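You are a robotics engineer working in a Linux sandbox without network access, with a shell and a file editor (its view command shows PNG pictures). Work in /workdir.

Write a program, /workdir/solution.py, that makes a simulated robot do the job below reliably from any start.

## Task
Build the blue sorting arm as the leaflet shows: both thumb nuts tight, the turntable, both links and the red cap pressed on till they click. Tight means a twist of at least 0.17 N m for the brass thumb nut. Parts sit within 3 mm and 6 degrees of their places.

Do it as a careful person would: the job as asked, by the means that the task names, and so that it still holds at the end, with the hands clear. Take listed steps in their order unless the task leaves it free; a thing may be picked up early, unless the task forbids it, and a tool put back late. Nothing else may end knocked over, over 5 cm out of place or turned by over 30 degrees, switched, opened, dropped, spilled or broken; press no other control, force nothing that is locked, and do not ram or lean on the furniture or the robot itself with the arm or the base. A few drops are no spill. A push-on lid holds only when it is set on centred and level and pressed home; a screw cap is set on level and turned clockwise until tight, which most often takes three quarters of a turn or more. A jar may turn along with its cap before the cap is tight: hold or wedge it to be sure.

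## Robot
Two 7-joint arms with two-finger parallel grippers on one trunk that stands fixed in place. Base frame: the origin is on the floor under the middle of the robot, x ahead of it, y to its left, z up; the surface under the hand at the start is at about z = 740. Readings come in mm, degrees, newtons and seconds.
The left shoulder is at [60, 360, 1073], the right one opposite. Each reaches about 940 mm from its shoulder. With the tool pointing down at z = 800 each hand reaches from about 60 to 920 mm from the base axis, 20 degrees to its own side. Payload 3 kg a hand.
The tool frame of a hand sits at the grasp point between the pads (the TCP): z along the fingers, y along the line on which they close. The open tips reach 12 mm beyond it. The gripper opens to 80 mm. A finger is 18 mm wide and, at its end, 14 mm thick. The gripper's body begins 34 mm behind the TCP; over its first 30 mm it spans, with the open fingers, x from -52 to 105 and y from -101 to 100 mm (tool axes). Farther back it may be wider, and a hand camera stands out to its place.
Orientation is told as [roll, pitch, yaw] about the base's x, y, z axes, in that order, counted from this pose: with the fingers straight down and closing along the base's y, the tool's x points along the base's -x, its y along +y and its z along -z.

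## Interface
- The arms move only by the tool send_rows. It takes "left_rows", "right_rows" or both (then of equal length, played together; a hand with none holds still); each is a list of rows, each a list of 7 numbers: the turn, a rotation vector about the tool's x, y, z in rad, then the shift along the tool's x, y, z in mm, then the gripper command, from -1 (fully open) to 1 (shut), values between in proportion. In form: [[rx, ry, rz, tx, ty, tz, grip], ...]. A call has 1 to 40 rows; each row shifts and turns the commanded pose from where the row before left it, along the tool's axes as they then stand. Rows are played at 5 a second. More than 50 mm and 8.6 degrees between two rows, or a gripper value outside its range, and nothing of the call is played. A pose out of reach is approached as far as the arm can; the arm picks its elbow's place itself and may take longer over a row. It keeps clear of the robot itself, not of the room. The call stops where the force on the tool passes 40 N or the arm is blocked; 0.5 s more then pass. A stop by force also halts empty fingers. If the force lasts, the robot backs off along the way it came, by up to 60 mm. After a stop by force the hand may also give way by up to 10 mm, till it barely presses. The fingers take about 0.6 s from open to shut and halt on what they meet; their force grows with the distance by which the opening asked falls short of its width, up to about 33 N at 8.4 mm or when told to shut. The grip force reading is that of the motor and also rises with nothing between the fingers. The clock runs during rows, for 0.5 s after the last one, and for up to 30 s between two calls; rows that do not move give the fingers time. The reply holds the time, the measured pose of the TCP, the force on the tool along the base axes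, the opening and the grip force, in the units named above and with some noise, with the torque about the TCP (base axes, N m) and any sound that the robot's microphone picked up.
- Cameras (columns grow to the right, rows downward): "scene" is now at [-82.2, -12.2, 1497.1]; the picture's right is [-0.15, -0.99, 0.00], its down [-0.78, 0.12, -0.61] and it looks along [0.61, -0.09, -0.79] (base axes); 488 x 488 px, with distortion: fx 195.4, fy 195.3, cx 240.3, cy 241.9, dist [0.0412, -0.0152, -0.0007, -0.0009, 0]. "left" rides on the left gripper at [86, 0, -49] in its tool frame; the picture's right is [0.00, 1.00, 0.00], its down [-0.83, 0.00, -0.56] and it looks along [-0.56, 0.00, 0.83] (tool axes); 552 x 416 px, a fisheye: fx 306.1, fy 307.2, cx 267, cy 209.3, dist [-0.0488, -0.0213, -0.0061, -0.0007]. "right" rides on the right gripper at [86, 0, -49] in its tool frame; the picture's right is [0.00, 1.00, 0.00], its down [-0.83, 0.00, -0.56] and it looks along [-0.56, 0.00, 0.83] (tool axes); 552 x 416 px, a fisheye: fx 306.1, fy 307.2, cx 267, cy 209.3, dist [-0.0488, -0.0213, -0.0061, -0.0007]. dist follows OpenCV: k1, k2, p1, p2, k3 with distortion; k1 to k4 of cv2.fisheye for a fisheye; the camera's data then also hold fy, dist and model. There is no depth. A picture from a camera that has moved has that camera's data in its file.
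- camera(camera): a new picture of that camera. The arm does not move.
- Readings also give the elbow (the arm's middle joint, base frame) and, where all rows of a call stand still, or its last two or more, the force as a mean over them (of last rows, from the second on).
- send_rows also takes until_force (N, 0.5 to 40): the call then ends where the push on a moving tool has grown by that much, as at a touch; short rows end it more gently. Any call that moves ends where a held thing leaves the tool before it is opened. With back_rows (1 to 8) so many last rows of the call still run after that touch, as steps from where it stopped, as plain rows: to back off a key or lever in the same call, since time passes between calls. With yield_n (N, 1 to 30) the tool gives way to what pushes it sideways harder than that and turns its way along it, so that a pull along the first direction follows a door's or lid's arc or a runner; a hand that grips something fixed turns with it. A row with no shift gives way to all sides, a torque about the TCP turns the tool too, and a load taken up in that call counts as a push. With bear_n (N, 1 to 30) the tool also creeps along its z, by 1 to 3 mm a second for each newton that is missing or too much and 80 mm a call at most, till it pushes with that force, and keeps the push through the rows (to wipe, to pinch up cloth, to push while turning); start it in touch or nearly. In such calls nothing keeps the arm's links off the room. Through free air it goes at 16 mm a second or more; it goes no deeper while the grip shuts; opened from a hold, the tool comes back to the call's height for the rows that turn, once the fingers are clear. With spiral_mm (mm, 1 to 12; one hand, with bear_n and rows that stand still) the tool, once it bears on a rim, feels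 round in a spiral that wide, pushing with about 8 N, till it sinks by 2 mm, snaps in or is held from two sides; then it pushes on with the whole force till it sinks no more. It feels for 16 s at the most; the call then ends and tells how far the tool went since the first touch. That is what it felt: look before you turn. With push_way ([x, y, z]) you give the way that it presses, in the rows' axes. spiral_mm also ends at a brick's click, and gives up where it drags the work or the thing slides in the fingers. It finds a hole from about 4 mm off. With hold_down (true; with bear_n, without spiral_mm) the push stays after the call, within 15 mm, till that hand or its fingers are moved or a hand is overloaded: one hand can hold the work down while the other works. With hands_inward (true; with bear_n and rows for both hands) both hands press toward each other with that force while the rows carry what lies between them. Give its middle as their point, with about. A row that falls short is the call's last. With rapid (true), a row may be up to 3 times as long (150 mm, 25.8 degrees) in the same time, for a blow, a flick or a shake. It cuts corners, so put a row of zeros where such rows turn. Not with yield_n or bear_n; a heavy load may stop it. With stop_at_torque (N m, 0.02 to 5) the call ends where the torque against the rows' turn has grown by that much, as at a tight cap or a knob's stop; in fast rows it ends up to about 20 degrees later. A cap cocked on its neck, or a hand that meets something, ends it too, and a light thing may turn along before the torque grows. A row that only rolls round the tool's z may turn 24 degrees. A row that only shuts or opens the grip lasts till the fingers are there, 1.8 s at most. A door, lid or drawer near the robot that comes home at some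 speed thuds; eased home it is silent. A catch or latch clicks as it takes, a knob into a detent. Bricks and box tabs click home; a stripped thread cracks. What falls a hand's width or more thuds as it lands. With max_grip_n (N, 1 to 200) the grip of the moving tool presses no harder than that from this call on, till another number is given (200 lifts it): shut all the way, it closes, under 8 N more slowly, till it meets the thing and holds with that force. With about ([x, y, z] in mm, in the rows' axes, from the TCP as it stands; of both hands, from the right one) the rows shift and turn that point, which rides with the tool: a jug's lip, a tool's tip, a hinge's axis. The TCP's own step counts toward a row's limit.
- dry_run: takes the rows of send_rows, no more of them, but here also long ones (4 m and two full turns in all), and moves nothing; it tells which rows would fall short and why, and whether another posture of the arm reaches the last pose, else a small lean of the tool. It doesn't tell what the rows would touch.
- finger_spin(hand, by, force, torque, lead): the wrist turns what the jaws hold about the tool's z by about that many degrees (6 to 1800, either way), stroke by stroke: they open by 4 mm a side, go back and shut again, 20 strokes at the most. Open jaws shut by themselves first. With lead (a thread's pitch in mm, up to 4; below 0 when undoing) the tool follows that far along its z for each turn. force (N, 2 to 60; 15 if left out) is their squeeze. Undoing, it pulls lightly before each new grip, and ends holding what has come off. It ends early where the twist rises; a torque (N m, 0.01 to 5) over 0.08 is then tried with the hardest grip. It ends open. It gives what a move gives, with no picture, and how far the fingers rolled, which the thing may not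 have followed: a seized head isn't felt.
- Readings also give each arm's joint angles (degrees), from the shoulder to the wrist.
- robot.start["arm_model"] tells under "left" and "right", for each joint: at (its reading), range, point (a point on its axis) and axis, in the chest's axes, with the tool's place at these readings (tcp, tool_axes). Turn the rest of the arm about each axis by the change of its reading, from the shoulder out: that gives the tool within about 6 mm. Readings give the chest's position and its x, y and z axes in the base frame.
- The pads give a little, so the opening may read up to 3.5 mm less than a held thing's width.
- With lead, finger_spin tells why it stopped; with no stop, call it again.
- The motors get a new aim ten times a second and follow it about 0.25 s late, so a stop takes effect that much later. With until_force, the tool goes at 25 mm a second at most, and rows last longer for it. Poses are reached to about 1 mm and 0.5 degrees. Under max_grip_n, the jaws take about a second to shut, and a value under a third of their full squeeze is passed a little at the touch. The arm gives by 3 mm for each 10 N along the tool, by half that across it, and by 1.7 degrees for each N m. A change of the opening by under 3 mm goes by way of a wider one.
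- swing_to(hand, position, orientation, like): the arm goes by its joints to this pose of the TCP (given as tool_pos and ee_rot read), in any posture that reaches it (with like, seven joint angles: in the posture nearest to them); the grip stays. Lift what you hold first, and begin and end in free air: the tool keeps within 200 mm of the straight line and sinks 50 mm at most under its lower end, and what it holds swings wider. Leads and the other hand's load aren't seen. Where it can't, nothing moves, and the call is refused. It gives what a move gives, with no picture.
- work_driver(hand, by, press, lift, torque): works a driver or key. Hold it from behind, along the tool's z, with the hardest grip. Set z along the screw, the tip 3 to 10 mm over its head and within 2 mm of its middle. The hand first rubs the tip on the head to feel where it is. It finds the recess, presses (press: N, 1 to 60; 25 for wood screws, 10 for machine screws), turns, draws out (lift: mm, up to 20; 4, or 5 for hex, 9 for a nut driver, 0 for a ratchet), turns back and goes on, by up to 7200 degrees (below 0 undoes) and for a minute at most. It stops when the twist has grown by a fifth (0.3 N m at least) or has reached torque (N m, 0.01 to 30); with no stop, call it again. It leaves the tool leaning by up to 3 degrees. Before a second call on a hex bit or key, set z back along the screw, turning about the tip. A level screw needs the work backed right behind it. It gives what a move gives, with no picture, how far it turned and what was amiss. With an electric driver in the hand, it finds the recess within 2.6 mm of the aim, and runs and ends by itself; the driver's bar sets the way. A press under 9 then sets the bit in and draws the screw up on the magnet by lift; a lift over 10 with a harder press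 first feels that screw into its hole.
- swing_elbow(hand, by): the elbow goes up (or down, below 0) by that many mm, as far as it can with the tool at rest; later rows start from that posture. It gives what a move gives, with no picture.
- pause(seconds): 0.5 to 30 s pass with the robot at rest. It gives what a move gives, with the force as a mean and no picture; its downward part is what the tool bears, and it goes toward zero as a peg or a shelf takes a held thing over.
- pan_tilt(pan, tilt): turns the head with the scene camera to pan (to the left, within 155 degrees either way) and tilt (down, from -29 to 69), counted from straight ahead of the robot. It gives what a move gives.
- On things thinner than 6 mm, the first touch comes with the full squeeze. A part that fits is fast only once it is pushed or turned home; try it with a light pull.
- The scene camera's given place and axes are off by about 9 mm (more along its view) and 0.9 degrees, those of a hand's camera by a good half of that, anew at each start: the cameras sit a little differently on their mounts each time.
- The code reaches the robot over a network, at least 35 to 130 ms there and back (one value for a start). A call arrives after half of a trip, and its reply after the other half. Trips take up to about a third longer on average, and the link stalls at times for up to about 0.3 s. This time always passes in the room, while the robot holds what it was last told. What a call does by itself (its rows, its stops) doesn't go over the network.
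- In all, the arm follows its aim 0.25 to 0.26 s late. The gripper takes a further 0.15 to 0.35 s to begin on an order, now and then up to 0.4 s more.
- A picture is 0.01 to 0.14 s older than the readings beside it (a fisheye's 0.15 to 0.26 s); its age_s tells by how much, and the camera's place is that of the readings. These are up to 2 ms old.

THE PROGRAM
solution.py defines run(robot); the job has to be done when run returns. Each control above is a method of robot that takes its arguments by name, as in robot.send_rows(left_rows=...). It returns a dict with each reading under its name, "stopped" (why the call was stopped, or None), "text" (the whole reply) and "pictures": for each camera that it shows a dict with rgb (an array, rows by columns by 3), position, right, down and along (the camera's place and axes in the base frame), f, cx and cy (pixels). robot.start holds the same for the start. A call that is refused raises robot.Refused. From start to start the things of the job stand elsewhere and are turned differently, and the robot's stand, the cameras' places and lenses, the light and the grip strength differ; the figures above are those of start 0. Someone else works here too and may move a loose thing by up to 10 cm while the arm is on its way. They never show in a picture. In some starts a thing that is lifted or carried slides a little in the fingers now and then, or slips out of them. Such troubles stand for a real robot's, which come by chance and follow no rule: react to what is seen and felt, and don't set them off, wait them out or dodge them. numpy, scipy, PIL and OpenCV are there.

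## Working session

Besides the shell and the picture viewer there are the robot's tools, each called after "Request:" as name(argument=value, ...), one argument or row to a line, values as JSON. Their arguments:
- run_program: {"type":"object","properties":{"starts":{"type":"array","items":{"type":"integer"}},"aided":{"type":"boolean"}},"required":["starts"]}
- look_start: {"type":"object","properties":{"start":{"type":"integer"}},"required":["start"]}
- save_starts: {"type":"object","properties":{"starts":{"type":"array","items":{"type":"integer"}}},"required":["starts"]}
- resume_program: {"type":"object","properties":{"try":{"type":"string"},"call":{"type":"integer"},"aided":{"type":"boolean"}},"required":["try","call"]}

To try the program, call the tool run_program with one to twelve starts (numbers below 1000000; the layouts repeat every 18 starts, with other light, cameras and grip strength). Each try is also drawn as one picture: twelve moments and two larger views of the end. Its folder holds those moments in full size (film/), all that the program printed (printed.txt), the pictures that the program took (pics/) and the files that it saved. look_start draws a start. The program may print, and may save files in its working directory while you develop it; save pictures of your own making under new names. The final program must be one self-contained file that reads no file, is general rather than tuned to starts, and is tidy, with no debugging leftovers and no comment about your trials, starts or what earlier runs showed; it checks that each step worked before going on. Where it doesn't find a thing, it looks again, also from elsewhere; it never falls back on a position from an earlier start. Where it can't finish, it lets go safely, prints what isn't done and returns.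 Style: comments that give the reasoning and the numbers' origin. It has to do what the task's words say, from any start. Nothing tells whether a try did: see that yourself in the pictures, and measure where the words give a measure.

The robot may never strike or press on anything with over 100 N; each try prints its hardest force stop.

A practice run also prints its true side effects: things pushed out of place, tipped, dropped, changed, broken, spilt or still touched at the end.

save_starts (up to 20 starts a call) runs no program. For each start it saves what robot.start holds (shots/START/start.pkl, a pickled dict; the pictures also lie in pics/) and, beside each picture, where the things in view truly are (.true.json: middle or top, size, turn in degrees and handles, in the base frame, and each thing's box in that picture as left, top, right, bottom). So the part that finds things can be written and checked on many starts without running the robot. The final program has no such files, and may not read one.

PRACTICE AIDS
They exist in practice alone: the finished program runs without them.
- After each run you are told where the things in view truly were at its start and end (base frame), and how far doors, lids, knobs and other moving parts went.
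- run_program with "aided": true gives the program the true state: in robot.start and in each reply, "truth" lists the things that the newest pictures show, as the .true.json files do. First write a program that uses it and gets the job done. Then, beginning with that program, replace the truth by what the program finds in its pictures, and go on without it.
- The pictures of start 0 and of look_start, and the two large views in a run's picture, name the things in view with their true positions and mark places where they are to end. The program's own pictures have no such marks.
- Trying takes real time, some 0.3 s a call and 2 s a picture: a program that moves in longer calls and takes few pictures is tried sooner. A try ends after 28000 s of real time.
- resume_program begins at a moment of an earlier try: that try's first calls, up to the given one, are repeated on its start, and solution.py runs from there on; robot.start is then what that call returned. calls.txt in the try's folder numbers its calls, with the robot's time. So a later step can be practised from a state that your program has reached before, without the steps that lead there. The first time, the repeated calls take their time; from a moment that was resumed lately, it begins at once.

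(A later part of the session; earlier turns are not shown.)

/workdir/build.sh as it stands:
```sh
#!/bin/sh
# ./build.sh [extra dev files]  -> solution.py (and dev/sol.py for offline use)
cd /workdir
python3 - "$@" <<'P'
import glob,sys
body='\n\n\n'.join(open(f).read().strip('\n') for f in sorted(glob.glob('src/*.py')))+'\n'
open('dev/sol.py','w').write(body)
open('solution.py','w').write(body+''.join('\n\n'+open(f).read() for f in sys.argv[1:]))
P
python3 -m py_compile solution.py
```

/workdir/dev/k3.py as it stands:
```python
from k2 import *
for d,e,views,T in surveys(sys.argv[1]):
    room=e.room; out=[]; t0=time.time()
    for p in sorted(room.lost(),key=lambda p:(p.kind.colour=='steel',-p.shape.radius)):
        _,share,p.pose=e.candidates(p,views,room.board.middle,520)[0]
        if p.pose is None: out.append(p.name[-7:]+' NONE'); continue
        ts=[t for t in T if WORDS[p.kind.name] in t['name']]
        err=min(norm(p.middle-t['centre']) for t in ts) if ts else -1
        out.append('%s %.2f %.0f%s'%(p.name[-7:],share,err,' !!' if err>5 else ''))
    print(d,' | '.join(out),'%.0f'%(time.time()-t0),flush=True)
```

```bash
cd /workdir; cat src/10_*.py src/20_*.py
```

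```text
"""Build the blue sorting arm as its leaflet shows.

The hand cameras are first calibrated on the kit's base.  Then each part, in the leaflet's order,
is found and measured by fitting its model to the pictures, carried with a grip that is clear at
both ends, felt into its place, and looked at again.  A part that lies the wrong way up is first
set down the right way; one that slid, fell or did not go home is found and fitted anew.

Lengths are in mm, angles in degrees, forces in N.  A pose is a 4 x 4 matrix in the base frame.
"""
import collections
import functools
import itertools
import math

import cv2
import numpy as np
from scipy.ndimage import gaussian_filter
from scipy.spatial import ConvexHull, cKDTree
from scipy.spatial.transform import Rotation


class Trouble(Exception):
    """An attempt has failed; after a fresh look another may succeed."""


# --------------------------------------------------------------------------------------------
# Poses
# --------------------------------------------------------------------------------------------

X, Y, Z = np.eye(3)
SAME = np.eye(4)


def norm(v):
    return np.linalg.norm(v, axis=-1)


def unit(v):
    v = np.asarray(v, float)
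    return v / (norm(v)[..., None] + 1e-12)


def angle(a, b):
    return np.degrees(np.arccos(np.clip((unit(a) * unit(b)).sum(-1), -1, 1)))


def bearing(v):
    return np.degrees(np.arctan2(v[..., 1], v[..., 0]))


def frame(axes=None, place=(0, 0, 0)):
    pose = np.eye(4)
    if axes is not None:
        pose[:3, :3] = axes
    pose[:3, 3] = place
    return pose


def shift(*place):
    return frame(None, place if len(place) == 3 else place[0])


def spin(axis, degrees, about=(0, 0, 0)):
    axes = Rotation.from_rotvec(unit(axis) * math.radians(degrees)).as_matrix()
    return frame(axes, about - axes @ about)


YAWS = np.array([spin(Z, yaw) for yaw in range(0, 360, 30)])
# 200 directions on a spiral at the golden angle, some 14 degrees apart
ALL_ROUND = np.array([(math.sqrt(1 - z * z) * math.cos(2.4 * k), math.sqrt(1 - z * z) * math.sin(2.4 * k), z)
                      for k, z in enumerate(np.arange(-0.995, 1, 0.01))])


def align(a, b, about=(0, 0, 0)):
    """The smallest turn that takes direction a to b."""
    axis = np.cross(unit(a), unit(b))
    if norm(axis) < 1e-6:
        axis = np.cross(a, X if abs(unit(a)[0]) < 0.9 else Y)
    return spin(axis, angle(a, b), about)


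def inv(pose):
    return frame(pose[:3, :3].T, -pose[:3, :3].T @ pose[:3, 3])


def apply(pose, points):
    return np.asarray(points) @ pose[:3, :3].T + pose[:3, 3]


def moved(poses, points):
    """Points under many poses at once."""
    return points @ poses[..., :3, :3].swapaxes(-1, -2) + poses[..., None, :3, 3]


def twist(v):
    """Pose from a shift and a rotation vector (rad); untwist is the reverse."""
    return frame(Rotation.from_rotvec(v[3:]).as_matrix(), v[:3])


def untwist(pose):
    return np.r_[pose[:3, 3], Rotation.from_matrix(pose[:3, :3]).as_rotvec()]


def apart(a, b, point=(0, 0, 0)):
    """Distance (of a point that rides with them) and angle between two poses."""
    cosine = (np.trace(a[:3, :3].T @ b[:3, :3]) - 1) / 2
    return norm(apply(a, point) - apply(b, point)), math.degrees(math.acos(np.clip(cosine, -1, 1)))


def between(a, b, step, turn=8.0):
    """Poses on the straight way from a to b, without a, at most step mm and turn degrees apart."""
    way = untwist(inv(a) @ b)
    count = max(1, math.ceil(max(norm(way[:3]) / step, math.degrees(norm(way[3:])) / turn)))
    return [a @ twist(way * k / count) for k in range(1, count + 1)]


# --------------------------------------------------------------------------------------------
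# Shapes: unions of convex prisms with holes
# --------------------------------------------------------------------------------------------

class Solid:
    """A convex body between two outlines.  Paint only adds edges and colour to a face."""

    def __init__(self, low, high, colour=None, holes=(), smooth=False, paint=False):
        self.low, self.high, self.colour = low, high, colour
        self.holes, self.smooth, self.paint = holes, smooth, paint
        self.corners = np.vstack([low, high])
        end = np.cross(low[1] - low[0], low[2] - low[1])
        normals = unit(np.vstack([np.cross(np.roll(low, -1, 0) - low, high - low), end, end]))
        on = np.vstack([low, low[:1], high[:1]])
        normals *= np.sign(((on - self.corners.mean(0)) * normals).sum(1))[:, None]
        self.planes = np.c_[normals, (normals * on).sum(1)]

    def edges(self, step):
        """Points along the edges, each with the edge's direction."""
        found = [np.zeros((0, 6))]
        if self.smooth:
            for ring in (self.low, self.high):
                middle = ring.mean(0)
                u, v = ring[0] - middle, ring[len(ring) // 4] - middle
                count = max(8, round(2 * math.pi * norm(u) / step))
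                a = (np.arange(count)[:, None] + 0.5) * 2 * math.pi / count
                found.append(np.c_[middle + u * np.cos(a) + v * np.sin(a),
                                   unit(v * np.cos(a) - u * np.sin(a))])
            return np.vstack(found)
        ends = np.vstack([np.roll(self.low, -1, 0), np.roll(self.high, -1, 0), self.high])
        for a, b in zip(np.vstack([self.low, self.high, self.low]), ends):
            count = max(round(norm(b - a) / step), int(norm(b - a) > 2.2))
            along = (np.arange(count)[:, None] + 0.5) / max(count, 1)
            found.append(np.c_[a + (b - a) * along, np.tile(unit(b - a), (count, 1))])
        return np.vstack(found)

    def outline(self):
        """Corners, with points between them on long edges, which a fisheye bends."""
        return np.vstack([self.corners, self.edges(15.0)[:, :3]])

    def skin(self, step):
        """Points on all faces and edges."""
        def spread(a, b):
            count = math.ceil(np.max(norm(b - a)) / step) + 1
            return np.linspace(a, b, count).reshape(-1, 3)

        rims = [spread(ring, np.roll(ring, -1, 0)) for ring in (self.low, self.high)]
        return np.vstack([spread(*rims)] + [spread(rim, rim.mean(0) + 0 * rim) for rim in rims])


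def prism(outline, start, end, axis='z', colour=None, **more):
    """An outline drawn out along an axis: (x, y) along z, (x, z) along y."""
    order = {'z': [0, 1, 2], 'y': [0, 2, 1]}[axis]
    low, high = (np.c_[outline, np.full(len(outline), float(h))][:, order] for h in (start, end))
    return Solid(low, high, colour, **more)


def box(xs, ys, zs, colour=None, **more):
    """Each extent is a pair of limits, or a width about zero."""
    (x0, x1), (y0, y1), zs = (sorted(v) if np.ndim(v) else (-v / 2, v / 2) for v in (xs, ys, zs))
    return prism([(x0, y0), (x1, y0), (x1, y1), (x0, y1)], *zs, 'z', colour, **more)


def rod(diameter, start, end, colour=None, at=(0, 0), axis='z', **more):
    a = np.linspace(0, 2 * math.pi, 24 if diameter > 12 else 12, endpoint=False)
    ring = np.c_[np.cos(a), np.sin(a)] * diameter / 2 + at
    return prism(ring, start, end, axis, colour, smooth=True, **more)


def around(middle, width):
    return middle - width / 2, middle + width / 2


def thin(points, cell):
    """One point of each cell of a grid."""
    return points[np.unique(np.round(points / cell).astype(int), axis=0, return_index=True)[1]]


class Shape:
    """Solids together, with what the cameras and the collision tests need; step is the spacing of points on edges."""

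    def __init__(self, solids, step=2.0):
        self.solids, self.step = solids, step
        self.bodies = [s for s in solids if not s.paint]
        self.holes = [(i, hole) for i, body in enumerate(self.bodies) for hole in body.holes]
        every = self.bodies + [hole for _, hole in self.holes]
        self.planes = np.vstack([s.planes for s in every])
        self.first = np.cumsum([0] + [len(s.planes) for s in every])[:-1]
        self.sign = np.where(np.arange(len(self.planes)) < sum(len(s.planes) for s in self.bodies), 1, -1)
        self.corners = np.vstack([s.corners for s in self.bodies])
        self.low, self.high = self.corners.min(0), self.corners.max(0)
        self.middle = (self.low + self.high) / 2
        self.radius = norm(self.corners - self.middle).max()

    def inside(self, points):
        within = np.maximum.reduceat(points @ self.planes[:, :3].T - self.planes[:, 3], self.first, 1) < 1e-6
        for j, (i, _) in enumerate(self.holes, len(self.bodies)):
            within[:, i] &= ~within[:, j]
        return within[:, :len(self.bodies)].any(1)

    def hides(self, points, eye, slack=0.2):
        """Which points the shape hides from the eye; slack keeps it from hiding its own skin."""
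        gap = self.planes[:, 3] - slack * self.sign - points @ self.planes[:, :3].T
        rate = (eye - points) @ self.planes[:, :3].T + 1e-9
        cut = gap / rate
        enter = np.maximum(np.maximum.reduceat(np.where(rate < 0, cut, -1e9), self.first, 1), 0)
        leave = np.minimum(np.minimum.reduceat(np.where(rate > 0, cut, 1e9), self.first, 1), 1)
        hit = enter < leave
        for j, (i, _) in enumerate(self.holes, len(self.bodies)):
            hit[:, i] &= (enter[:, j] > enter[:, i]) | (leave[:, j] < leave[:, i])
        return hit[:, :len(self.bodies)].any(1)

    def edges(self):
        """True edges only: a small ring round a seam between flush solids lies just half inside."""
        found = []
        a = np.arange(24)[:, None] * math.pi / 12 + 0.1
        for solid in self.solids + [hole for _, hole in self.holes]:
            edge = solid.edges(self.step)
            u = unit(np.cross(edge[:, 3:], (0.31, 0.53, 0.79)))[:, None]
            ring = edge[:, None, :3] + 0.45 * (u * np.cos(a) + np.cross(edge[:, None, 3:], u) * np.sin(a))
            count = self.inside(ring.reshape(-1, 3)).reshape(-1, 24).sum(1)
            found.append(edge[solid.paint | ((count % 24 > 0) & (abs(count - 12) > 1))])
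        return np.vstack(found)

    def shafts(self):
        """Points along the axes of the round bodies, with direction and radius."""
        found = [np.zeros((0, 7))]
        for body in self.bodies:
            if body.smooth:
                a, b = body.low.mean(0), body.high.mean(0)
                count = max(1, round(norm(b - a) / self.step))
                points = a + (b - a) * (np.arange(count)[:, None] + 0.5) / count
                found.append(np.c_[points, np.tile([*unit(b - a), norm(body.low[0] - a)], (count, 1))])
        return np.vstack(found)

    def lines(self, eye):
        """The edges, and the outlines of the round bodies as seen from the eye."""
        middle, axis, radius = self.shafts[:, :3], self.shafts[:, 3:6], self.shafts[:, 6:]
        out = eye - middle
        out -= axis * (out * axis).sum(1, keepdims=True)
        near = np.minimum(radius / (norm(out)[:, None] + 1e-9), 1)
        side = np.cross(axis, unit(out)) * np.sqrt(1 - near ** 2)
        return np.vstack([self.edges] + [np.c_[middle + radius * (unit(out) * near + k * side), axis]
                                         for k in (1, -1)])

    def aspects(self):
        """For each direction of ALL_ROUND, 64 of the lines seen from there, and their full count."""
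        seen = [lines[~self.hides(lines[:, :3], eye)]
                for eye in self.middle + ALL_ROUND * (200 + self.radius) for lines in [self.lines(eye)]]
        return np.array([s[np.linspace(0, len(s) - 1, 64).astype(int)] for s in seen]), np.array([len(s) for s in seen])

    def cloud(self):
        """Points on the surface, dense along the edges, for collision tests.  Slabs add edges only."""
        faces = [thin(s.skin(3.0), 5.0) for s in self.bodies if np.sort(np.ptp(s.corners, axis=0))[1] < 100]
        edges = [s.edges(2.5)[:, :3] for s in self.bodies]
        return thin(np.vstack([self.corners] + edges + faces), 1.6)
# --------------------------------------------------------------------------------------------
# The kit.  Sizes were measured in close pictures of the parts.  Each part is drawn as it stands
# in the finished arm, with its origin underneath: x runs from the rest post to the large servo,
# y along the two studs.
# --------------------------------------------------------------------------------------------

TABLE = 740.0   # from the task
MAT = 9.0       # thickness of the board on which the kit is laid out
BOTH = (1, -1)

BASE = Shape([box((-130, 60), 150, (0, 8), 'white'),
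              box(around(10, 48.7), 28.6, (8, 21), 'white', holes=[box(around(10, 41), 21.4, (8, 21))]),
              *[rod(13.8, 8, 44, 'white', (0, 56 * k)) for k in BOTH],
              *[rod(6, 44, 60, 'steel', (0, 56 * k)) for k in BOTH],
              rod(11.8, 8, 55, 'white', (-110, 0)),
              rod(27, 55, 65.5, 'white', (-110, 0), holes=[rod(21, 59, 65.5, None, (-110, 0))])], 3.0)


def slotted_rack(x, y, size, slot):
    return box(around(x, size[0]), around(y, size[1]), (0, size[2]), 'wood',
               holes=[box(around(x, slot[0]), around(y, slot[1]), (0, size[2]))])


# The board and its racks, about the place where the base stands on it.
BOARD = Shape([box((-200, 130), 680, (-MAT, 0), 'board')], 10.0)
RACKS = Shape([*[slotted_rack(60, y, (59.5, 16.3, 11.6), (50.7, 7.7)) for y in (300, 245)],
               *[slotted_rack(75, y, (29.2, 17.2, 19.7), (20.8, 8.6)) for y in (185, 135)],
               *[box(around(-155, 50), around(235 + 35 * k, 7.7), (0, 8), 'wood') for k in BOTH],
               box(around(-20, 21.5), around(-235, 36), (0, 8), 'wood'),
               *[box(around(90, 21.5), around(-235 + 38 * k, 8), (0, 65), 'wood',
                     holes=[box(around(90, 8), around(-235 + 38 * k, 8), (58, 65))]) for k in BOTH]], 3.0)

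# What stands round the board, with some margin: a wall on the right, a cloth and a binder on the left.
SURROUNDS = [box((-1500, 600), (-900, -635), (-800, 1500)), box((-35, 225), (525, 785), (-MAT, 50)),
             box((275, 600), (710, 850), (-MAT, 330))]

# The leaflet, about the middle of its foot; it leans back by 30 degrees.
LEAFLET = Shape([box((0, 3), 424, (0, 340), 'white')], 10.0)
LEAFLET_LEAN = spin(Y, 30)
SOLID_LEAFLET = Shape([box((0, 300), 424, (0, 340))])   # with the space behind, or a hand would seem free to reach through


class Kind:
    """A kind of part.

    spins: into how many equal steps its symmetry about z divides a turn (12 stands for round).
    flips: whether it is the same upside down.
    holds: where the pads can take it: (point, closing axis, width, cost).
    """

    def __init__(self, name, colour, solids, holds, spins=1, flips=False, step=2.0):
        self.name, self.colour, self.holds, self.flips = name, colour, holds, flips
        self.shape, self.round = Shape(solids, step), spins == 12
        overs = [SAME, spin(Y, 180, self.shape.middle)] if flips else [SAME]
        self.alike = np.array([over @ spin(Z, 360 * k / spins) for over in overs for k in range(spins)])

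    def centre(self):
        """Centre of gravity; steel weighs about six times as much as the plastics."""
        mass = [ConvexHull(s.corners).volume * (6 if s.colour == 'steel' else 1) for s in self.shape.bodies]
        return np.average([s.corners.mean(0) for s in self.shape.bodies], axis=0, weights=mass)

    def rests(self):
        """The poses in which the part lies still on the plane z = 0, the upright one first."""
        found = []
        planes = ConvexHull(self.shape.corners).equations
        for down in planes[np.argsort(planes[:, 2]), :3]:
            if self.round:
                down = np.array([math.hypot(*down[:2]), 0, down[2]])
            if any(angle(self.alike[:, :3, :3] @ down, -pose[2, :3]).min() < 12 for pose in found):
                continue
            pose = self.grounded(align(down, -Z))
            if self.footing(pose) > 0.1 * apply(pose, self.centre)[2]:
                found.append(pose)
        return found

    def lies(self):
        """The poses in which it may lie over the origin, and their lean: at rest, or propped on an edge, at any yaw."""
        most = min(54, 900 / self.shape.radius)   # the board's edge props a small part more steeply
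        leans = [(0, 0), *itertools.product(np.linspace(0, most, round(most / 18) + 1)[1:], range(0, 360, 60))]
        poses = [self.grounded(spin(spin(Z, toward)[:3, 0], lean) @ rest)
                 for rest in self.rests for lean, toward in leans]
        poses = [shift(-apply(pose, self.shape.middle) * (1, 1, 0)) @ pose for pose in poses]
        yaws = np.array([spin(Z, yaw) for yaw in range(0, 360, 10)])
        return ((yaws[:, None] @ np.array(poses)).reshape(-1, 4, 4),
                np.tile([lean for lean, _ in leans], len(yaws) * len(self.rests)))

    def marrow(self):
        """Points inside the solids that have the part's main colour."""
        points = np.random.default_rng(0).uniform(self.shape.low, self.shape.high, (4000, 3))
        return points[Shape([s for s in self.shape.bodies if s.colour == self.colour]).inside(points)][:24]

    def grounded(self, pose):
        """The pose moved so that the centre of gravity is over the origin and the part touches z = 0."""
        centre = apply(pose, self.centre)
        return shift(-centre[0], -centre[1], -apply(pose, self.shape.corners)[:, 2].min()) @ pose

    def footing(self, pose):
        """How far the centre of gravity lies within the footprint of a grounded pose."""
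        corners = apply(pose, self.shape.corners)
        feet = corners[corners[:, 2] < 0.5, :2]
        return -ConvexHull(np.vstack([feet + d for d in 0.01 * np.eye(3, 2)])).equations[:, 2].max()

    def steepness(self, pose):
        """By how many degrees the part's axis is off upright."""
        return angle(self.alike[:, :3, 2] @ pose[:3, :3].T, Z).min()

    def rolled(self, pose):
        """A round part's pose, turned about its axis so that its y is level, as in its rests."""
        return pose @ spin(Z, bearing(-pose[2, :3])) if self.round else pose

    def levelled(self, pose):
        """The pose tipped about the centre of gravity to the nearest rest."""
        pose = self.rolled(pose)
        downs = np.array([pose[:3, :3] @ same[:3, :3] @ -rest[2, :3] for rest in self.rests for same in self.alike])
        return align(downs[downs[:, 2].argmin()], -Z, apply(pose, self.centre)) @ pose

    def nearest(self, pose, to):
        """Of the poses that put the part just where pose does, the one most like another."""
        options = pose @ self.alike
        best = options[np.argmax((options[:, :3, :3] * to[:3, :3]).sum((1, 2)))]
        if self.round:
            turn = best[:3, :3].T @ to[:3, :3]
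            best = best @ spin(Z, math.degrees(math.atan2(turn[1, 0] - turn[0, 1], turn[0, 0] + turn[1, 1])))
        return best


SERVO = Kind('large servo', 'black',
             [box((-10, 30), 20, (0, 36), 'black'), box((-17, 37), 20, (27, 29.5), 'black'),
              rod(11, 36, 41, 'black'), box(6, 6, (41, 47.5), 'brass'),
              *[box((-8, 28), (10 * k, 10.3 * k), (2, 12), 'red', paint=True) for k in BOTH]],
             [((10, 0, 28), Y, 20, 0), ((10, 0, 18), Y, 20, 0.5), ((10, 0, 14), X, 40, 1),
              ((10, 0, 28.2), X, 54, 1), ((19, 0, 18), Z, 36, 2)])

PLATE = Kind('clamp plate', 'white',
             [box(36, 136, (0, 5), 'white', holes=[rod(14, 0, 5), *[rod(6.7, 0, 5, None, (0, 56 * k)) for k in BOTH]])],
             [((0, 0, 2.5), X, 36, 0), ((0, 20.5, 2.5), X, 36, 0.5), ((0, 40, 2.5), X, 36, 1.5),
              ((0, 60, 2.5), X, 36, 3), ((8, 25, 2.5), Z, 5, 3)], spins=2, flips=True, step=3.0)

NUT = Kind('thumb nut', 'brass',
           [rod(d, *zs, 'brass', holes=[rod(6.3, *zs)]) for d, zs in ((14.5, (0, 4.6)), (24.5, (4.6, 14.2)))],
           [((0, 0, 9.4), Y, 24.5, 0), ((0, 0, 7), Z, 14.2, 3)], spins=12)

TURNTABLE = Kind('turntable', 'blue',
                 [box(55.7, 84, (0, 6), 'blue', holes=[box(6.5, 6.5, (0, 6))]),
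                  *[box(55.7, around(32 * k, 12.5), (6, 20), 'blue', holes=[box(49, around(32 * k, 5.8), (6, 20))])
                    for k in BOTH]],
                 [((0, 0, 3), X, 56, 0), ((0, 32, 10), X, 56, 3), ((0, 32, 15), Y, 12.8, 3),
                  ((18, 0, 3), Z, 6, 4)], spins=2, step=3.0)

SIDE = Kind('side plate', 'blue',
            [box(48, 5, (0, 17.6), 'blue'), *[box((7 * k, 24 * k), 5, (17.6, 47), 'blue') for k in BOTH],
             *[box((7 * k, 17.8 * k), 5, (47, 57.5), 'blue') for k in BOTH]],
            [((0, 0, 38), X, 48, 0), ((0, 0, 28), X, 48, 0.3), ((15.5, 0, 40), Y, 5, 1.5),
             ((0, 0, 9), X, 48, 2), ((12.5, 0, 28.7), Z, 57.5, 3)], spins=2)

SMALL = Kind('small servo', 'black',
             [box(12.8, (-15.7, 11.2), (0, 28.5), 'black'),
              *[box((6.4 * k, 11.3 * k), (2.9 * j, 5.4 * j), (0, 28.5), 'white') for k in BOTH for j in BOTH],
              rod(11.5, 11.2, 15.3, 'black', (0, 22), 'y'), box(5.7, (15.3, 20.7), around(22, 5.7), 'brass')],
             [((0, -11.5, 20), X, 13, 0), ((0, -11.5, 12), X, 13, 0.5), ((0, 2.5, 22), Y, 36.8, 1.5),
              ((0, 0, 14), X, 23, 2), ((0, -3, 14.3), Z, 28.8, 2)])

BRIDGE = Kind('bridge', 'blue',
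              [box(48, 79, (0, 5), 'blue', holes=[box(37, around(32 * k, 6), (0, 5)) for k in BOTH]),
               box(10, 30, (5, 17), 'blue')],
              [((0, 0, 12), X, 10, 0), ((0, 0, 12), Y, 30, 0.5), ((0, 0, 2.5), X, 48, 1.5),
               ((0, 30, 2.5), X, 48, 2.5), ((15, 0, 2.5), Z, 5, 4)], spins=2, step=3.0)

# The link is pressed on at its hole, so a grip costs the more the farther it is from there.
LINK_HOLE = np.array([0, 0, 9.0])
LINK = Kind('link', 'blue',
            [box(18, 6, (0, 71), 'blue', holes=[prism(LINK_HOLE[::2] + [(-3.4, -3.4), (3.4, -3.4), (3.4, 3.4), (-3.4, 3.4)], -3, 3, 'y')]),
             *[prism([(2.7 * k, 71), (9 * k, 71), (9 * k, 84), (5.7 * k, 84)], -3, 3, 'y', 'blue') for k in BOTH]],
            [*[((0, 0, z), Y, 6, z / 20 - 2) for z in (46, 52, 60)],
             *[((0, 0, z), X, 18, z / 12) for z in (12, 24, 36, 48, 60, 74)]], spins=2)

MAGNET = Kind('electromagnet', 'steel', [rod(20, 0, 20, 'steel'), rod(5, 20, 62.5, 'steel')],
              [((0, 0, 34), Y, 5, 0), ((0, 0, 44), Y, 5, 0.5), ((0, 0, 13), Y, 20, 0)],
              spins=12)

HEAD = Kind('wooden head', 'orange', [box(26, 26, (0, 30), 'orange', holes=[rod(6.2, 0, 30)])],
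            [((0, 0, 20), Y, 26, 0), ((0, 0, 14), Y, 26, 0.2), ((4, 0, 15), Z, 30, 3)], spins=4, flips=True)

FOREARM = Kind('forearm', 'blue',
               [box(30, 28, (0, 4.5), 'blue', holes=[rod(6.5, 0, 4.5)]), box((60, 70), 20, (24.5, 32), 'blue'),
                *[prism([(15, 0), (117, 46), (117, 59), (15, 10)], 10 * k, 14 * k, 'y', 'blue') for k in BOTH],
                rod(4.5, -62, 62, 'steel', (109.7, 52), 'y')],
               [((65, 0, 28.5), Y, 28, 0), ((80, 0, 36), Y, 28, 0.5), ((48, 0, 20.5), Y, 28, 1),
                ((22, 0, 8), Y, 28, 3), ((0, 0, 2.2), Y, 28, 4)], step=3.0)

# The gloss on the cap's top makes edges like those of the hole in its underside, so that is told by its shade.
CAP = Kind('red cap', 'red', [rod(15.7, 0, 12.7, 'red')], [((0, 0, 7), Y, 16, 0), ((0, 0, 6.5), Z, 13.4, 3)], spins=12)


class Thing:
    """A shape at a pose; the pose is None while it is not known."""

    def __init__(self, shape, pose=None):
        self.shape, self.pose = shape, pose

    @property
    def middle(self):
        return apply(self.pose, self.shape.middle)

    @property
    def bottom(self):
        return apply(self.pose, self.shape.corners)[:, 2].min()

    @property
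    def marks(self):
        """A few points spread over its edges."""
        return apply(self.pose, thin(self.shape.edges[:, :3], self.shape.radius / 3))


class Part(Thing):
    """One part and how it is fitted.

    place: its pose on the base; rack: its pose on the board as the kit is laid out, if it has one.
    way, lead: the direction in which it goes home, and for how far it is guided on that way.
    mates: the parts that decide where it goes, since they have some play on the base.
    thread: how much of the way it has to be screwed.
    """

    def __init__(self, kind, place, lead, mates=(), rack=None, way=-Z, clicks=False, side=0, thread=0):
        super().__init__(kind.shape)
        self.kind, self.place, self.lead, self.mates = kind, place, lead, mates
        self.rack, self.way, self.clicks, self.thread = rack, way, clicks, thread
        self.name = ('', 'left ', 'right ')[side] + kind.name
        self.fitted = False     # it sits in its place
        self.fast = False       # it has clicked, and must not be pulled at again
        self.balked = False     # it would not go in
        self.doubted = None     # where it was measured, if a last look before the grip did not agree
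        self.last_seen = None   # where to look first when its pose is not known
        self.missing = False    # it has been sought in vain

    @property
    def leeway(self):
        """By what factor its miss may seem too large: pictures err by a millimetre, a click tells more,
        and a nut that seems high has not clamped the plate."""
        return 2.2 if self.fast else 1 if self.thread else 1.3

    def lose(self, place=None):
        self.last_seen = self.middle if place is None else place
        self.pose, self.fitted, self.missing = None, False, False


def leaflet_steps():
    """The parts in the leaflet's order.  Heights add up from the sizes above."""
    def facing(k):
        return spin(Z, 0 if k > 0 else 180)

    servo = Part(SERVO, shift(0, 0, 8), 13)
    plate = Part(PLATE, shift(0, 0, 44), 17, rack=shift(-155, 235, 8))
    nuts = [Part(NUT, shift(0, 56 * k, 49), 12, side=k, thread=6) for k in BOTH]
    turntable = Part(TURNTABLE, shift(0, 0, 50), 6, [servo], clicks=True)
    sides = [Part(SIDE, shift(0, 32 * k, 56), 14, [turntable], shift(60, y, 0), side=k)
             for k, y in ((-1, 245), (1, 300))]
    smalls = [Part(SMALL, shift(0, 32 * k, 74) @ facing(k), 40, [side], shift(-20, y, 0) @ facing(k), side=k)
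              for k, y, side in zip((-1, 1), (215, 290), sides)]
    bridge = Part(BRIDGE, shift(0, 0, 103), 11, sides)
    links = [Part(LINK, shift(0, 50.3 * k, 87), 6, [small], shift(75, y, 0), -k * Y, True, k)
             for k, y, small in zip((-1, 1), (135, 185), smalls)]
    magnet = Part(MAGNET, shift(-110, 0, 59.5), 7)
    head = Part(HEAD, shift(-110, 0, 79), 43, [magnet])
    forearm = Part(FOREARM, shift(-110, 0, 109), 13, [magnet], shift(-20, -235, 8))
    cap = Part(CAP, shift(-110, 0, 115), 7.5, [magnet], clicks=True)
    return [servo, plate, *nuts, turntable, *sides, *smalls, bridge, *links, magnet, head, forearm, cap]
```

```bash
cd /workdir; ./build.sh; cd dev; export OMP_NUM_THREADS=1 OPENBLAS_NUM_THREADS=1; (timeout 500 python3 mock.py 0 4 5 7 10 14 > /tmp/mockA.txt 2>&1 &) ; timeout 500 python3 k3.py '036_start6*' 2>&1 | tail -60; cat /tmp/mockA.txt | tail -30
```

```text
036_start61 rntable 0.80 0 | bridge 0.90 0 | e servo 0.82 0 | en head 0.90 2 | umb nut 0.73 1 | umb nut 0.90 1 | red cap 0.86 1 | omagnet 0.72 1 61
036_start64 rntable 0.88 1 | bridge 0.88 0 | e servo 0.67 1 | en head 0.90 1 | umb nut 0.81 3 | umb nut 0.84 3 | red cap 0.91 1 | omagnet 0.76 3 62
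036_start67 rntable 0.83 0 | bridge 0.90 1 | e servo 0.74 0 | en head 0.83 1 | umb nut 0.83 0 | umb nut 0.75 5 !! | red cap 0.94 1 | omagnet 0.80 2 60
036_start68 rntable 0.89 0 | bridge 0.92 0 | e servo 0.77 1 | en head 0.95 1 | umb nut 0.84 0 | umb nut 0.84 2 | red cap 0.95 3 | omagnet 0.76 1 63
layout 0 left [] t 739 calls 460 pics 118 swings 7 q3 48 cpu 29
layout 4 left [] t 734 calls 451 pics 118 swings 6 q3 44 cpu 27
layout 5 left [] t 700 calls 451 pics 122 swings 2 q3 48 cpu 42
layout 7 left [] t 760 calls 482 pics 126 swings 4 q3 44 cpu 82
```

```bash
cd /workdir; cat src/30_*.py src/40_*.py
```

```text
# --------------------------------------------------------------------------------------------
# The arms
# --------------------------------------------------------------------------------------------

POINTING_DOWN = frame(np.diag([-1.0, 1.0, -1.0]))   # the tool at roll, pitch and yaw zero
WIDEST = 80.0


class Chain:
    """The joints of one arm, to foresee what it can reach and where its links will be."""

    def __init__(self, model, chest):
        self.zero = np.radians(model['at'])
        low, high = np.radians(model['range']).T
        self.middle, self.span = (low + high) / 2, (high - low) / 2
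        self.axes = unit(np.array(model['axis']) @ chest[:3, :3].T)
        self.points = apply(chest, model['point'])
        self.tool = chest @ frame(np.array(model['tool_axes']).T, model['tcp'])
        self.cross = np.cross(np.eye(3), self.axes[:, None])
        self.shoulder = self.points[0]
        self.wrist = apply(inv(self.tool), self.points[6])

    def place(self, joints):
        """Axes and points of the joints, and the tool's pose, for many sets of joint angles."""
        a = (joints - self.zero)[..., None, None]
        turns = np.eye(3) + np.sin(a) * self.cross + (1 - np.cos(a)) * (self.cross @ self.cross)
        axes, points = np.zeros((2, len(joints), 7, 3))
        moved = np.tile(SAME, (len(joints), 1, 1))
        for j in range(7):
            axes[:, j] = moved[:, :3, :3] @ self.axes[j]
            points[:, j] = moved[:, :3, :3] @ self.points[j] + moved[:, :3, 3]
            moved[:, :3, :3] = moved[:, :3, :3] @ turns[:, j]
            moved[:, :3, 3] = points[:, j] - moved[:, :3, :3] @ self.points[j]
        return axes, points, moved @ self.tool

    def miss(self, poses, tools):
        """The shift and turn that are still to go; 300 mm count as much as a radian."""
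        turn = Rotation.from_matrix(poses[:, :3, :3] @ tools[:, :3, :3].transpose(0, 2, 1)).as_rotvec()
        return np.c_[(poses[:, :3, 3] - tools[:, :3, 3]) / 300, turn]

    def toward(self, poses, joints, wish):
        """One round of damped least squares; the spare joint moves as near to the wish as it can."""
        axes, points, tools = self.place(joints)
        rates = np.concatenate([np.cross(axes, tools[:, None, :3, 3] - points) / 300, axes], 2)
        left = self.miss(poses, tools) - (wish[:, None] @ rates)[:, 0]
        gram = rates.transpose(0, 2, 1) @ rates + 2e-4 * np.eye(6)
        step = wish + (rates @ np.linalg.solve(gram, left[..., None]))[..., 0]
        return joints + step * np.minimum(1, 0.4 / (abs(step).max(1, keepdims=True) + 1e-9))

    def spare(self, poses, joints, within=0.01):
        """By how many degrees the joints keep from their limits; -99 where they miss the pose."""
        room = np.degrees(self.span - abs(joints - self.middle))
        # The elbow is straight some 21 degrees before its limit; near there the arm loses its reach.
        room[:, 3] = np.minimum(room[:, 3], np.degrees(joints[:, 3] - self.middle[3] + self.span[3]) - 30)
        room[:, 2] = 75 - np.degrees(abs(joints[:, 2]))   # twisted farther, the elbow sticks out sideways
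        room[:, 4] = 130 - np.degrees(abs(joints[:, 4]))   # and here, the wrist has flipped over
        return np.where(norm(self.miss(poses, self.place(joints)[2])) < within, room.min(1), -99)

    def solve(self, poses, joints=None):
        """Joint angles for the poses, with the upper arm untwisted and the joints off their limits; and their spare."""
        fresh = joints is None
        if fresh:
            joints = self.upright(poses)
        for _ in range(21 if fresh else 9):
            wish = -0.25 * np.clip((joints - self.middle) / self.span, -1.05, 1.05) ** 9 * (np.arange(7) < 6)
            wish[:, 2] -= 0.1 * joints[:, 2]
            joints = self.toward(poses, joints, wish)
        if fresh:
            joints = self.middle + (joints - self.middle + math.pi) % (2 * math.pi) - math.pi
        return joints, self.spare(poses, joints)

    def follow(self, poses, joints):
        """The joints as rows will take them through the poses: always by the least change, which lets
        the upper arm twist by some 40 degrees in half a turn of the hand."""
        path = [joints]
        for pose in poses:
            path.append(self.toward(pose[None], path[-1][None], np.zeros((1, 7)))[0])
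        return np.array(path[1:])

    def upright(self, poses):
        """First guesses: the posture of the start, swung toward the wrist and rolled like the tool."""
        joints = np.tile(self.zero, (len(poses), 1))
        wrists = poses[:, :3, :3] @ self.wrist + poses[:, :3, 3]
        swing = np.radians(bearing(wrists - self.shoulder) - bearing(self.tool[:3, 3] - self.shoulder))
        turn = poses[:, :3, :3] @ self.tool[:3, :3].T
        roll = np.arctan2(turn[:, 1, 0] - turn[:, 0, 1], turn[:, 0, 0] + turn[:, 1, 1])
        joints[:, 0] += swing * np.sign(self.axes[0, 2])
        joints[:, 6] += (roll - swing) * np.sign(self.axes[6, 2])
        return joints

    def balls(self, joints):
        """Centres of balls of radius LINK_RADIUS that cover the links from the gripper to the shoulder.

        The last joint's housing goes on to 290 mm behind the TCP, and the forearm bulges out beside the wrist.
        """
        axes, points, tool = self.place(joints)
        wrist, elbow, shoulder = points[:, 4], points[:, 3], points[:, 0]
        bulge = wrist - 68 * np.sign(self.shoulder[1]) * axes[:, 5]
        return np.concatenate([moved(tool, np.outer((-112, -180, -245), Z)),
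                               np.stack([bulge, bulge + 90 * unit(elbow - wrist)], 1),
                               np.linspace(wrist, elbow, 6, endpoint=False, axis=1),
                               np.linspace(elbow, shoulder, 4, endpoint=False, axis=1)], 1)


LINK_RADIUS = 62.0


@functools.lru_cache(maxsize=256)
def hand_boxes(inner, outer, sweep=0):
    """The gripper as boxes (middles, half sizes) in tool axes; y stands for both sides.

    The fingers cover all openings from inner to outer; sweep draws the hand out backward, to
    cover its way in.  Sizes are from the task, the fingers' bend from a picture.
    """
    a, b = inner / 2, outer / 2
    limits = np.array([[(-9, 9), (a, b + 14), (-11, 12)],
                       [(-9.5, 9.5), (a + 2, b + 22), (-22, -11)],
                       [(-10, 10), (a + 12, b + 27), (-34, -22)],
                       [(-32, 32), (-101, 101), (-100, -34)],
                       [(-52, 0), (-20, 20), (-92, -48)],
                       [(0, 105), (-17, 17), (-100, -34)]], float)
    limits[:, 2, 0] -= sweep
    return limits.mean(2), np.diff(limits)[..., 0] / 2


def hand_corners(boxes):
    corners = boxes[0][:, None] + boxes[1][:, None] * np.array(list(itertools.product(BOTH, repeat=3)))
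    return np.vstack([corners.reshape(-1, 3), corners[:3].reshape(-1, 3) * (1, -1, 1)])


def hand_gap(tools, boxes, points):
    """For each tool pose, how far the nearest of the points stays outside the hand."""
    gaps = np.full(len(tools), 99.0)
    if len(points):
        points = points.T.astype(np.float32)
        for i in range(0, len(tools), 32):
            back = tools[i:i + 32, :3, :3].transpose(0, 2, 1).astype(np.float32)
            local = back @ points - back @ tools[i:i + 32, :3, 3:].astype(np.float32)
            x, y, z = local[:, 0], abs(local[:, 1]), local[:, 2]
            for middle, half in zip(boxes[0].tolist(), boxes[1].tolist()):
                out = np.maximum(np.maximum(abs(x - middle[0]) - half[0], abs(y - middle[1]) - half[1]),
                                 abs(z - middle[2]) - half[2])
                gaps[i:i + 32] = np.minimum(gaps[i:i + 32], out.min(1))
    return gaps


class Arm:
    """One arm with its latest readings, its camera, and the part it holds."""

    def __init__(self, robot, side):
        start = robot.start
        self.robot, self.side = robot, side
        self.chain = Chain(start['arm_model'][side], frame(np.array(start['chest axes']).T, start['chest position']))
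        self.part = None     # the part in the fingers
        self.hold = None     # its pose in tool axes
        self.held_width = 0.0
        self.shunned = []    # tool poses at which an attempt has failed
        self.clicked = False
        self.read(start)
        self.aim = self.pose
        self.asked = self.opening
        self.camera = Camera(start['pictures'][side], self.pose)

    def read(self, reply):
        def value(name):
            return np.array(reply[f'{self.side}_{name}'], float)

        self.pose = frame(Rotation.from_euler('xyz', value('ee_rot'), degrees=True).as_matrix(),
                          value('tool_pos')) @ POINTING_DOWN
        self.joints = np.radians(value('joint angles'))
        self.force = value('mean force' if f'{self.side}_mean force' in reply else 'force')
        self.torque, self.opening = value('ft_torque'), float(value('opening'))
        self.stopped = reply.get('stopped') or ''
        self.clicked |= any(word in str(reply.get('heard')) for word in ('snap', 'click'))

    def hand(self, own):
        """The gripper as it blocks the view of its own camera, or of the other."""
        return Thing(hand_shape(round(self.opening), own), self.pose)

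    def rows(self, poses):
        grip = float(np.clip(1 - 2 * self.asked / WIDEST, -1, 1))
        steps = [untwist(inv(a) @ b).tolist() for a, b in zip([self.aim, *poses], poses)]
        return {self.side + '_rows': [[*step[3:], *step[:3], grip] for step in steps]}

    def near(self, pose, distance, turn):
        return all(np.less(apart(self.pose, pose), (distance, turn)))

    def play(self, poses, **options):
        self.read(self.robot.send_rows(**self.rows(poses), **options))
        self.aim = poses[-1]

    def send(self, poses=(), still=2, **options):
        """Go through the poses, then stand still for some rows, since the arm follows late."""
        poses = [*poses] + [poses[-1] if len(poses) else self.aim] * still
        for i in range(0, len(poses), 40):
            self.play(poses[i:i + 40], **options)
            if self.stopped:
                break
        for _ in range(2):
            if not (self.stopped or options or self.near(self.aim, 2.5, 1.5)):
                self.play([self.aim] * 2)
        # The joints stick and slip by about a millimetre round the commanded pose.  Taking
        # half of the miss into the aim removes a steady offset without chasing that scatter.
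        if self.stopped or 'bear_n' in options or not self.near(self.aim, 5, 3):
            self.aim = self.pose
        else:
            self.aim = self.aim @ twist(untwist(inv(self.aim) @ self.pose) / 2)
        self.mind_load()

    def swing(self, joints):
        """Go to a posture by the joints; False if the robot refuses."""
        pose = self.chain.place(joints[None])[2][0]
        turn = Rotation.from_matrix((pose @ POINTING_DOWN)[:3, :3]).as_euler('xyz', degrees=True)
        try:
            self.read(self.robot.swing_to(hand=self.side, position=pose[:3, 3].tolist(), orientation=turn.tolist(),
                                          like=np.degrees(joints).tolist()))
        except self.robot.Refused:
            return False
        self.aim = self.pose
        self.mind_load()
        return not self.stopped

    def mind_load(self):
        """Notice a part that has left the fingers, or that they have caught again by a narrower end."""
        if self.part and ('held thing left' in self.stopped or self.opening < self.held_width - 3):
            self.play([self.aim] * 3)   # time for the fingers to shut
            self.held_width = self.opening
            if self.opening > 1.5:
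                raise Trouble('it has slid in the fingers')
            self.part.lose(apply(self.pose @ self.hold, self.part.shape.middle))
            self.part = None
            raise Trouble('it slipped out of the fingers')

    def reaches(self, poses):
        """Ask the robot whether it can go through the poses."""
        poses = poses[:-1][::math.ceil(len(poses) / 36)] + poses[-1:]
        return 'every row is in reach' in self.robot.dry_run(**self.rows(poses))['text']

    def glide(self, pose, step=8.0, **options):
        """A straight move.  The usual 8 mm a row is slow enough for the force stop to keep a bump light."""
        self.send(between(self.aim, pose, step), **options)

    def settle(self, pose, within=0.6, tries=4):
        """Repeat a short move till the scatter of the joints happens to be small."""
        for _ in range(tries):
            if self.near(pose, within, 0.6):
                break
            self.aim = self.pose @ twist(untwist(inv(self.pose) @ self.aim) * 0.4)
            self.glide(pose)

    def bear(self, way, force, **options):
        """Creep along a direction till the tool pushes with that force."""
        self.send(still=4, bear_n=force, push_way=(way @ self.aim[:3, :3]).tolist(), **options)

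    def open(self, width):
        self.asked = min(width, WIDEST)
        self.send(still=1)
# --------------------------------------------------------------------------------------------
# What is known of the room, and ways through it
# --------------------------------------------------------------------------------------------

class Room:
    def __init__(self, arms):
        self.arms = arms
        self.base, self.board, self.racks, self.leaflet = (Thing(s) for s in (BASE, BOARD, RACKS, LEAFLET))
        self.parts = leaflet_steps()

    def other(self, arm):
        return self.arms[arm is self.arms[0]]

    def things(self, but=None):
        """All that stands at a known place."""
        held = [arm.part for arm in self.arms]
        return [t for t in (self.base, self.board, self.racks, self.leaflet, *self.parts)
                if t.pose is not None and t is not but and t not in held]

    def cloud(self, near, reach, but=None):
        """Surface points of the things, as far as they are within reach of any of the near points."""
        points = np.vstack([np.zeros((0, 3))] + [apply(t.pose, t.shape.cloud) for t in self.things(but)])
        return points[np.isfinite(cKDTree(near).query(points, distance_upper_bound=reach)[0])]

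    def lost(self):
        return [part for part in self.parts if part.pose is None and not part.missing]

    def built(self):
        return [self.base] + [part for part in self.parts if part.fitted]

    def goal(self, part, back=0):
        """Where a part belongs, or so many mm before that on its way in.

        Its mates have some play, so they tell where it goes and, unless round, how it is turned.
        Its height is better known from the sizes than from pictures.
        """
        place = shift(-back * part.way) @ part.place
        guides = [mate.pose @ inv(mate.place) for mate in part.mates]
        turns = [guide for guide, mate in zip(guides, part.mates) if not mate.kind.round] or [self.base.pose]
        x, y, _ = np.mean([apply(guide, place[:3, 3]) for guide in guides or [self.base.pose]], 0)
        axes = spin(Z, bearing(sum(turn[:3, 0] for turn in turns))) @ place
        return frame(axes[:3, :3], (x, y, TABLE + MAT + place[2, 3]))

    def nests(self, part):
        """The poses in which a part is held up: in its rack, and in its place once its turn has come."""
        due = all(p.fitted or p.kind is part.kind for p in self.parts[:self.parts.index(part)])
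        holders = (self.board, part.rack), (self.base, part.place if due else None)
        return [holder.pose @ pose for holder, pose in holders if pose is not None]

    def off_goal(self, part, back=0):
        """Distance and angle by which a part is off its place."""
        goal = self.goal(part, back)
        return np.array(apart(part.kind.nearest(part.pose, goal), goal, part.kind.centre))

    def slab_gap(self, points, wary=True):
        """How far points stay from the table, the board and its surrounds, the base's plate and the leaflet.

        While a part's place is not known, all below the top of the tallest part counts as solid.
        """
        gap = points[..., 2] - TABLE - (85 if wary and self.lost() else 0)
        slabs = [(self.base.pose, BASE.bodies[0]), (self.leaflet.pose, SOLID_LEAFLET.bodies[0])]
        for pose, slab in slabs + [(self.board.pose, slab) for slab in BOARD.bodies + SURROUNDS]:
            if pose is not None:
                local = apply(inv(pose), points) - slab.corners.mean(0)
                gap = np.minimum(gap, (abs(local) - np.ptp(slab.corners, axis=0) / 2).max(-1))
        return gap

    def floor(self, point):
        """Height of the table, board or base's plate under a point."""
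        heights = TABLE + np.arange(20, -1, -0.5)
        column = np.c_[np.tile(point[:2], (len(heights), 1)), heights]
        return heights[np.argmax(self.slab_gap(column, False) <= 0.25)]

    def corner_gap(self, tools, corners):
        return self.slab_gap(moved(tools, corners)).min(-1)

    def parking(self, arm):
        """Where an idle hand waits: beside the board, as far out as the wall allows, clear of the other arm and the view."""
        side = np.sign(arm.chain.shoulder[1])
        out = 430 if self.board.pose is None else np.clip(480 + side * self.board.pose[1, 3], 400, 600)
        return shift(370, side * out, 1080) @ POINTING_DOWN

    def parked(self, arm):
        return arm.chain.solve(self.parking(arm)[None])[0][0]

    def link_gap(self, arm, joints, other_joints):
        """How far the links behind the gripper stay from the things, and the whole arm from the other one."""
        balls = arm.chain.balls(joints)
        gap = self.slab_gap(balls) - LINK_RADIUS
        low = balls[..., 2] < TABLE + 260   # nothing but the leaflet is higher than 180
        if low.any():
            points = self.cloud(balls[low], 120)
            if len(points):
                gap[low] = np.minimum(gap[low], cKDTree(points).query(balls[low])[0] - LINK_RADIUS)
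        mine, theirs = (np.concatenate([a.chain.balls(q), self.hand_balls(a, q)], 1)
                        for a, q in ((arm, joints), (self.other(arm), other_joints[None])))
        return np.minimum(gap.min(1), norm(mine[:, :, None] - theirs[0]).min((1, 2)) - 2 * LINK_RADIUS - 15)

    @staticmethod
    def hand_balls(arm, joints):
        return moved(arm.chain.place(joints)[2], np.array([(0, 55, -65), (0, -55, -65), (55, 0, -65), (0, 0, -35)]))

    def gaps(self, arm, tools, joints):
        """Clearance of the whole arm, and of the part it holds, at each tool pose."""
        boxes = hand_boxes(0, round(max(arm.opening, arm.asked)))
        points = self.cloud(tools[:, :3, 3] - 30 * tools[:, :3, 2], 175)
        gap = np.minimum.reduce([hand_gap(tools, boxes, points), self.corner_gap(tools, hand_corners(boxes)),
                                 self.link_gap(arm, joints, self.other(arm).joints)])
        if arm.part:
            load = apply(arm.hold, thin(arm.part.shape.cloud, 5.0))
            gap = np.minimum(gap, self.corner_gap(tools, load))
            if len(points):
                gap = np.minimum(gap, cKDTree(points).query(moved(tools, load), distance_upper_bound=60)[0].min(1))
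        return gap

    def routes(self, arm, end):
        """Clear ways to a tool pose: straight, then over ever higher arches; by rows, then with swings.

        Each is (poses for rows, postures to swing through, poses for more rows).
        """
        chain, start = arm.chain, arm.aim
        posture, spare = chain.solve(end[None])
        low, top = sorted((start[2, 3], end[2, 3]))
        heights = [low + lift for lift in (50, 110) if low + lift < top - 30] + [top]
        heights += [top + lift for lift in (30, 70, 120, 190) if top + lift < 1160]
        arches = [[shift(0, 0, max(height - pose[2, 3], 0)) @ pose for pose in (start, end)] for height in heights]
        for swung, (a, b) in itertools.product((False, True), [(start, end), *arches] if spare[0] > 0 else []):
            up, down = [start, *between(start, a, 11)], between(b, end, 11)
            rising, over = chain.follow(up, arm.joints), chain.solve(b[None], posture)[0][0]
            # Turning as the joints would, rather than the short way, keeps the wrist within its range.
            count = 2 + int(max(norm(b[:3, 3] - a[:3, 3]) / 11, np.degrees(abs(over - rising[-1])).sum() / 5))
            crossing = np.linspace(rising[-1], over, count)
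            across = chain.place(crossing)[2]
            if not swung:
                across[:, :3, 3] = np.linspace(a[:3, 3], b[:3, 3], count)
                crossing = chain.follow(across, rising[-1])
            tools = np.array([*up, *across, *down])
            joints = np.vstack([rising, crossing, chain.follow(down, crossing[-1])])
            # The robot can shift a few degrees from a joint at its limit to the others.
            if chain.spare(tools, joints, 0.03)[len(up) + 3:].min(initial=0) < -5:
                continue
            # An upper arm twisted by 90 degrees flips over as it passes upright; rows must keep well short of that.
            if not swung and (abs(joints[:, 2]).max() > math.radians(48) or abs(joints[-1] - posture).max() > math.radians(38)):
                continue
            gap = self.gaps(arm, tools, joints)
            # 16 mm of room on the way, twice that in a swing.  Near its ends rather less than they have
            # themselves, and straight over them too, since a lift may run close along something tall.
            gone = np.cumsum(np.r_[0, norm(np.diff(tools[:, :3, 3], axis=0) * (1, 1, 0.25))])
            wanted = np.minimum(*(min(own - 1, 0.6 * own) + 0.1 * np.maximum(far - 15, 0)
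                                  for own, far in ((gap[0], gone), (gap[-1], gone[-1] - gone))))
            first, last = len(up), len(up) + count - 1
            if (gap < np.minimum(wanted, 16)).any() or (swung and gap[first:last + 1].min() < 32):
                continue
            if swung:   # in pieces, since a long swing would stray farther from the straight line than the robot allows
                pieces = 1 + int(abs(over - rising[-1])[:6].max() / math.radians(50))
                yield (self.paced(tools[:first], gap), np.linspace(rising[-1], over, pieces + 1)[1:],
                       self.paced(tools[last:], gap[last:]))
            else:
                yield self.paced(tools, gap), [], []

    @staticmethod
    def paced(tools, gap):
        """Thin a dense way out to rows: long ones in the open, short ones near things."""
        kept = [0]
        for i in range(1, len(tools) - 1):
            distance, turn = apart(tools[kept[-1]], tools[i + 1])
            if distance > np.clip(gap[kept[-1]:i + 3].min(), 12, 46) or turn > 8.2:
                kept.append(i)
        return [tools[i] for i in kept[1:]] + [tools[-1]]

    def travel(self, arm, pose):
        """Take the hand to a pose by a clear way; False where there is none."""
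        def walk(way):
            if not arm.reaches(way):
                return False
            arm.send([p for a, b in zip([arm.aim, *way], way) for p in between(a, b, 48, 8.4)])
            if arm.stopped or not arm.near(way[-1], 20, 6):
                raise Trouble(f'the {arm.side} hand was stopped on its way ({arm.stopped or "out of reach"})')
            return True

        for first, postures, last in self.routes(arm, pose):
            if walk(first):
                return not last or (all(arm.swing(joints) for joints in postures) and walk(last))
        return False

    def travel_anyhow(self, arm, pose):
        """Travel to a pose; where no way is clear, by way of other poses.

        A leaning hand beside something tall gets out and in along its fingers, and a twisted arm
        is set right in an easy posture high over its own side.
        """
        side, back = np.sign(arm.chain.shoulder[1]), shift(-70 * Z)
        hubs = [arm.aim @ back, pose @ back]
        hubs += [shift(x, side * y, z) @ POINTING_DOWN for x, y, z in ((450, 200, 1060), (400, 330, 1130), (520, 60, 1000))]
        return self.travel(arm, pose) or any(self.travel(arm, hub) and self.travel(arm, pose) for hub in hubs)
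```

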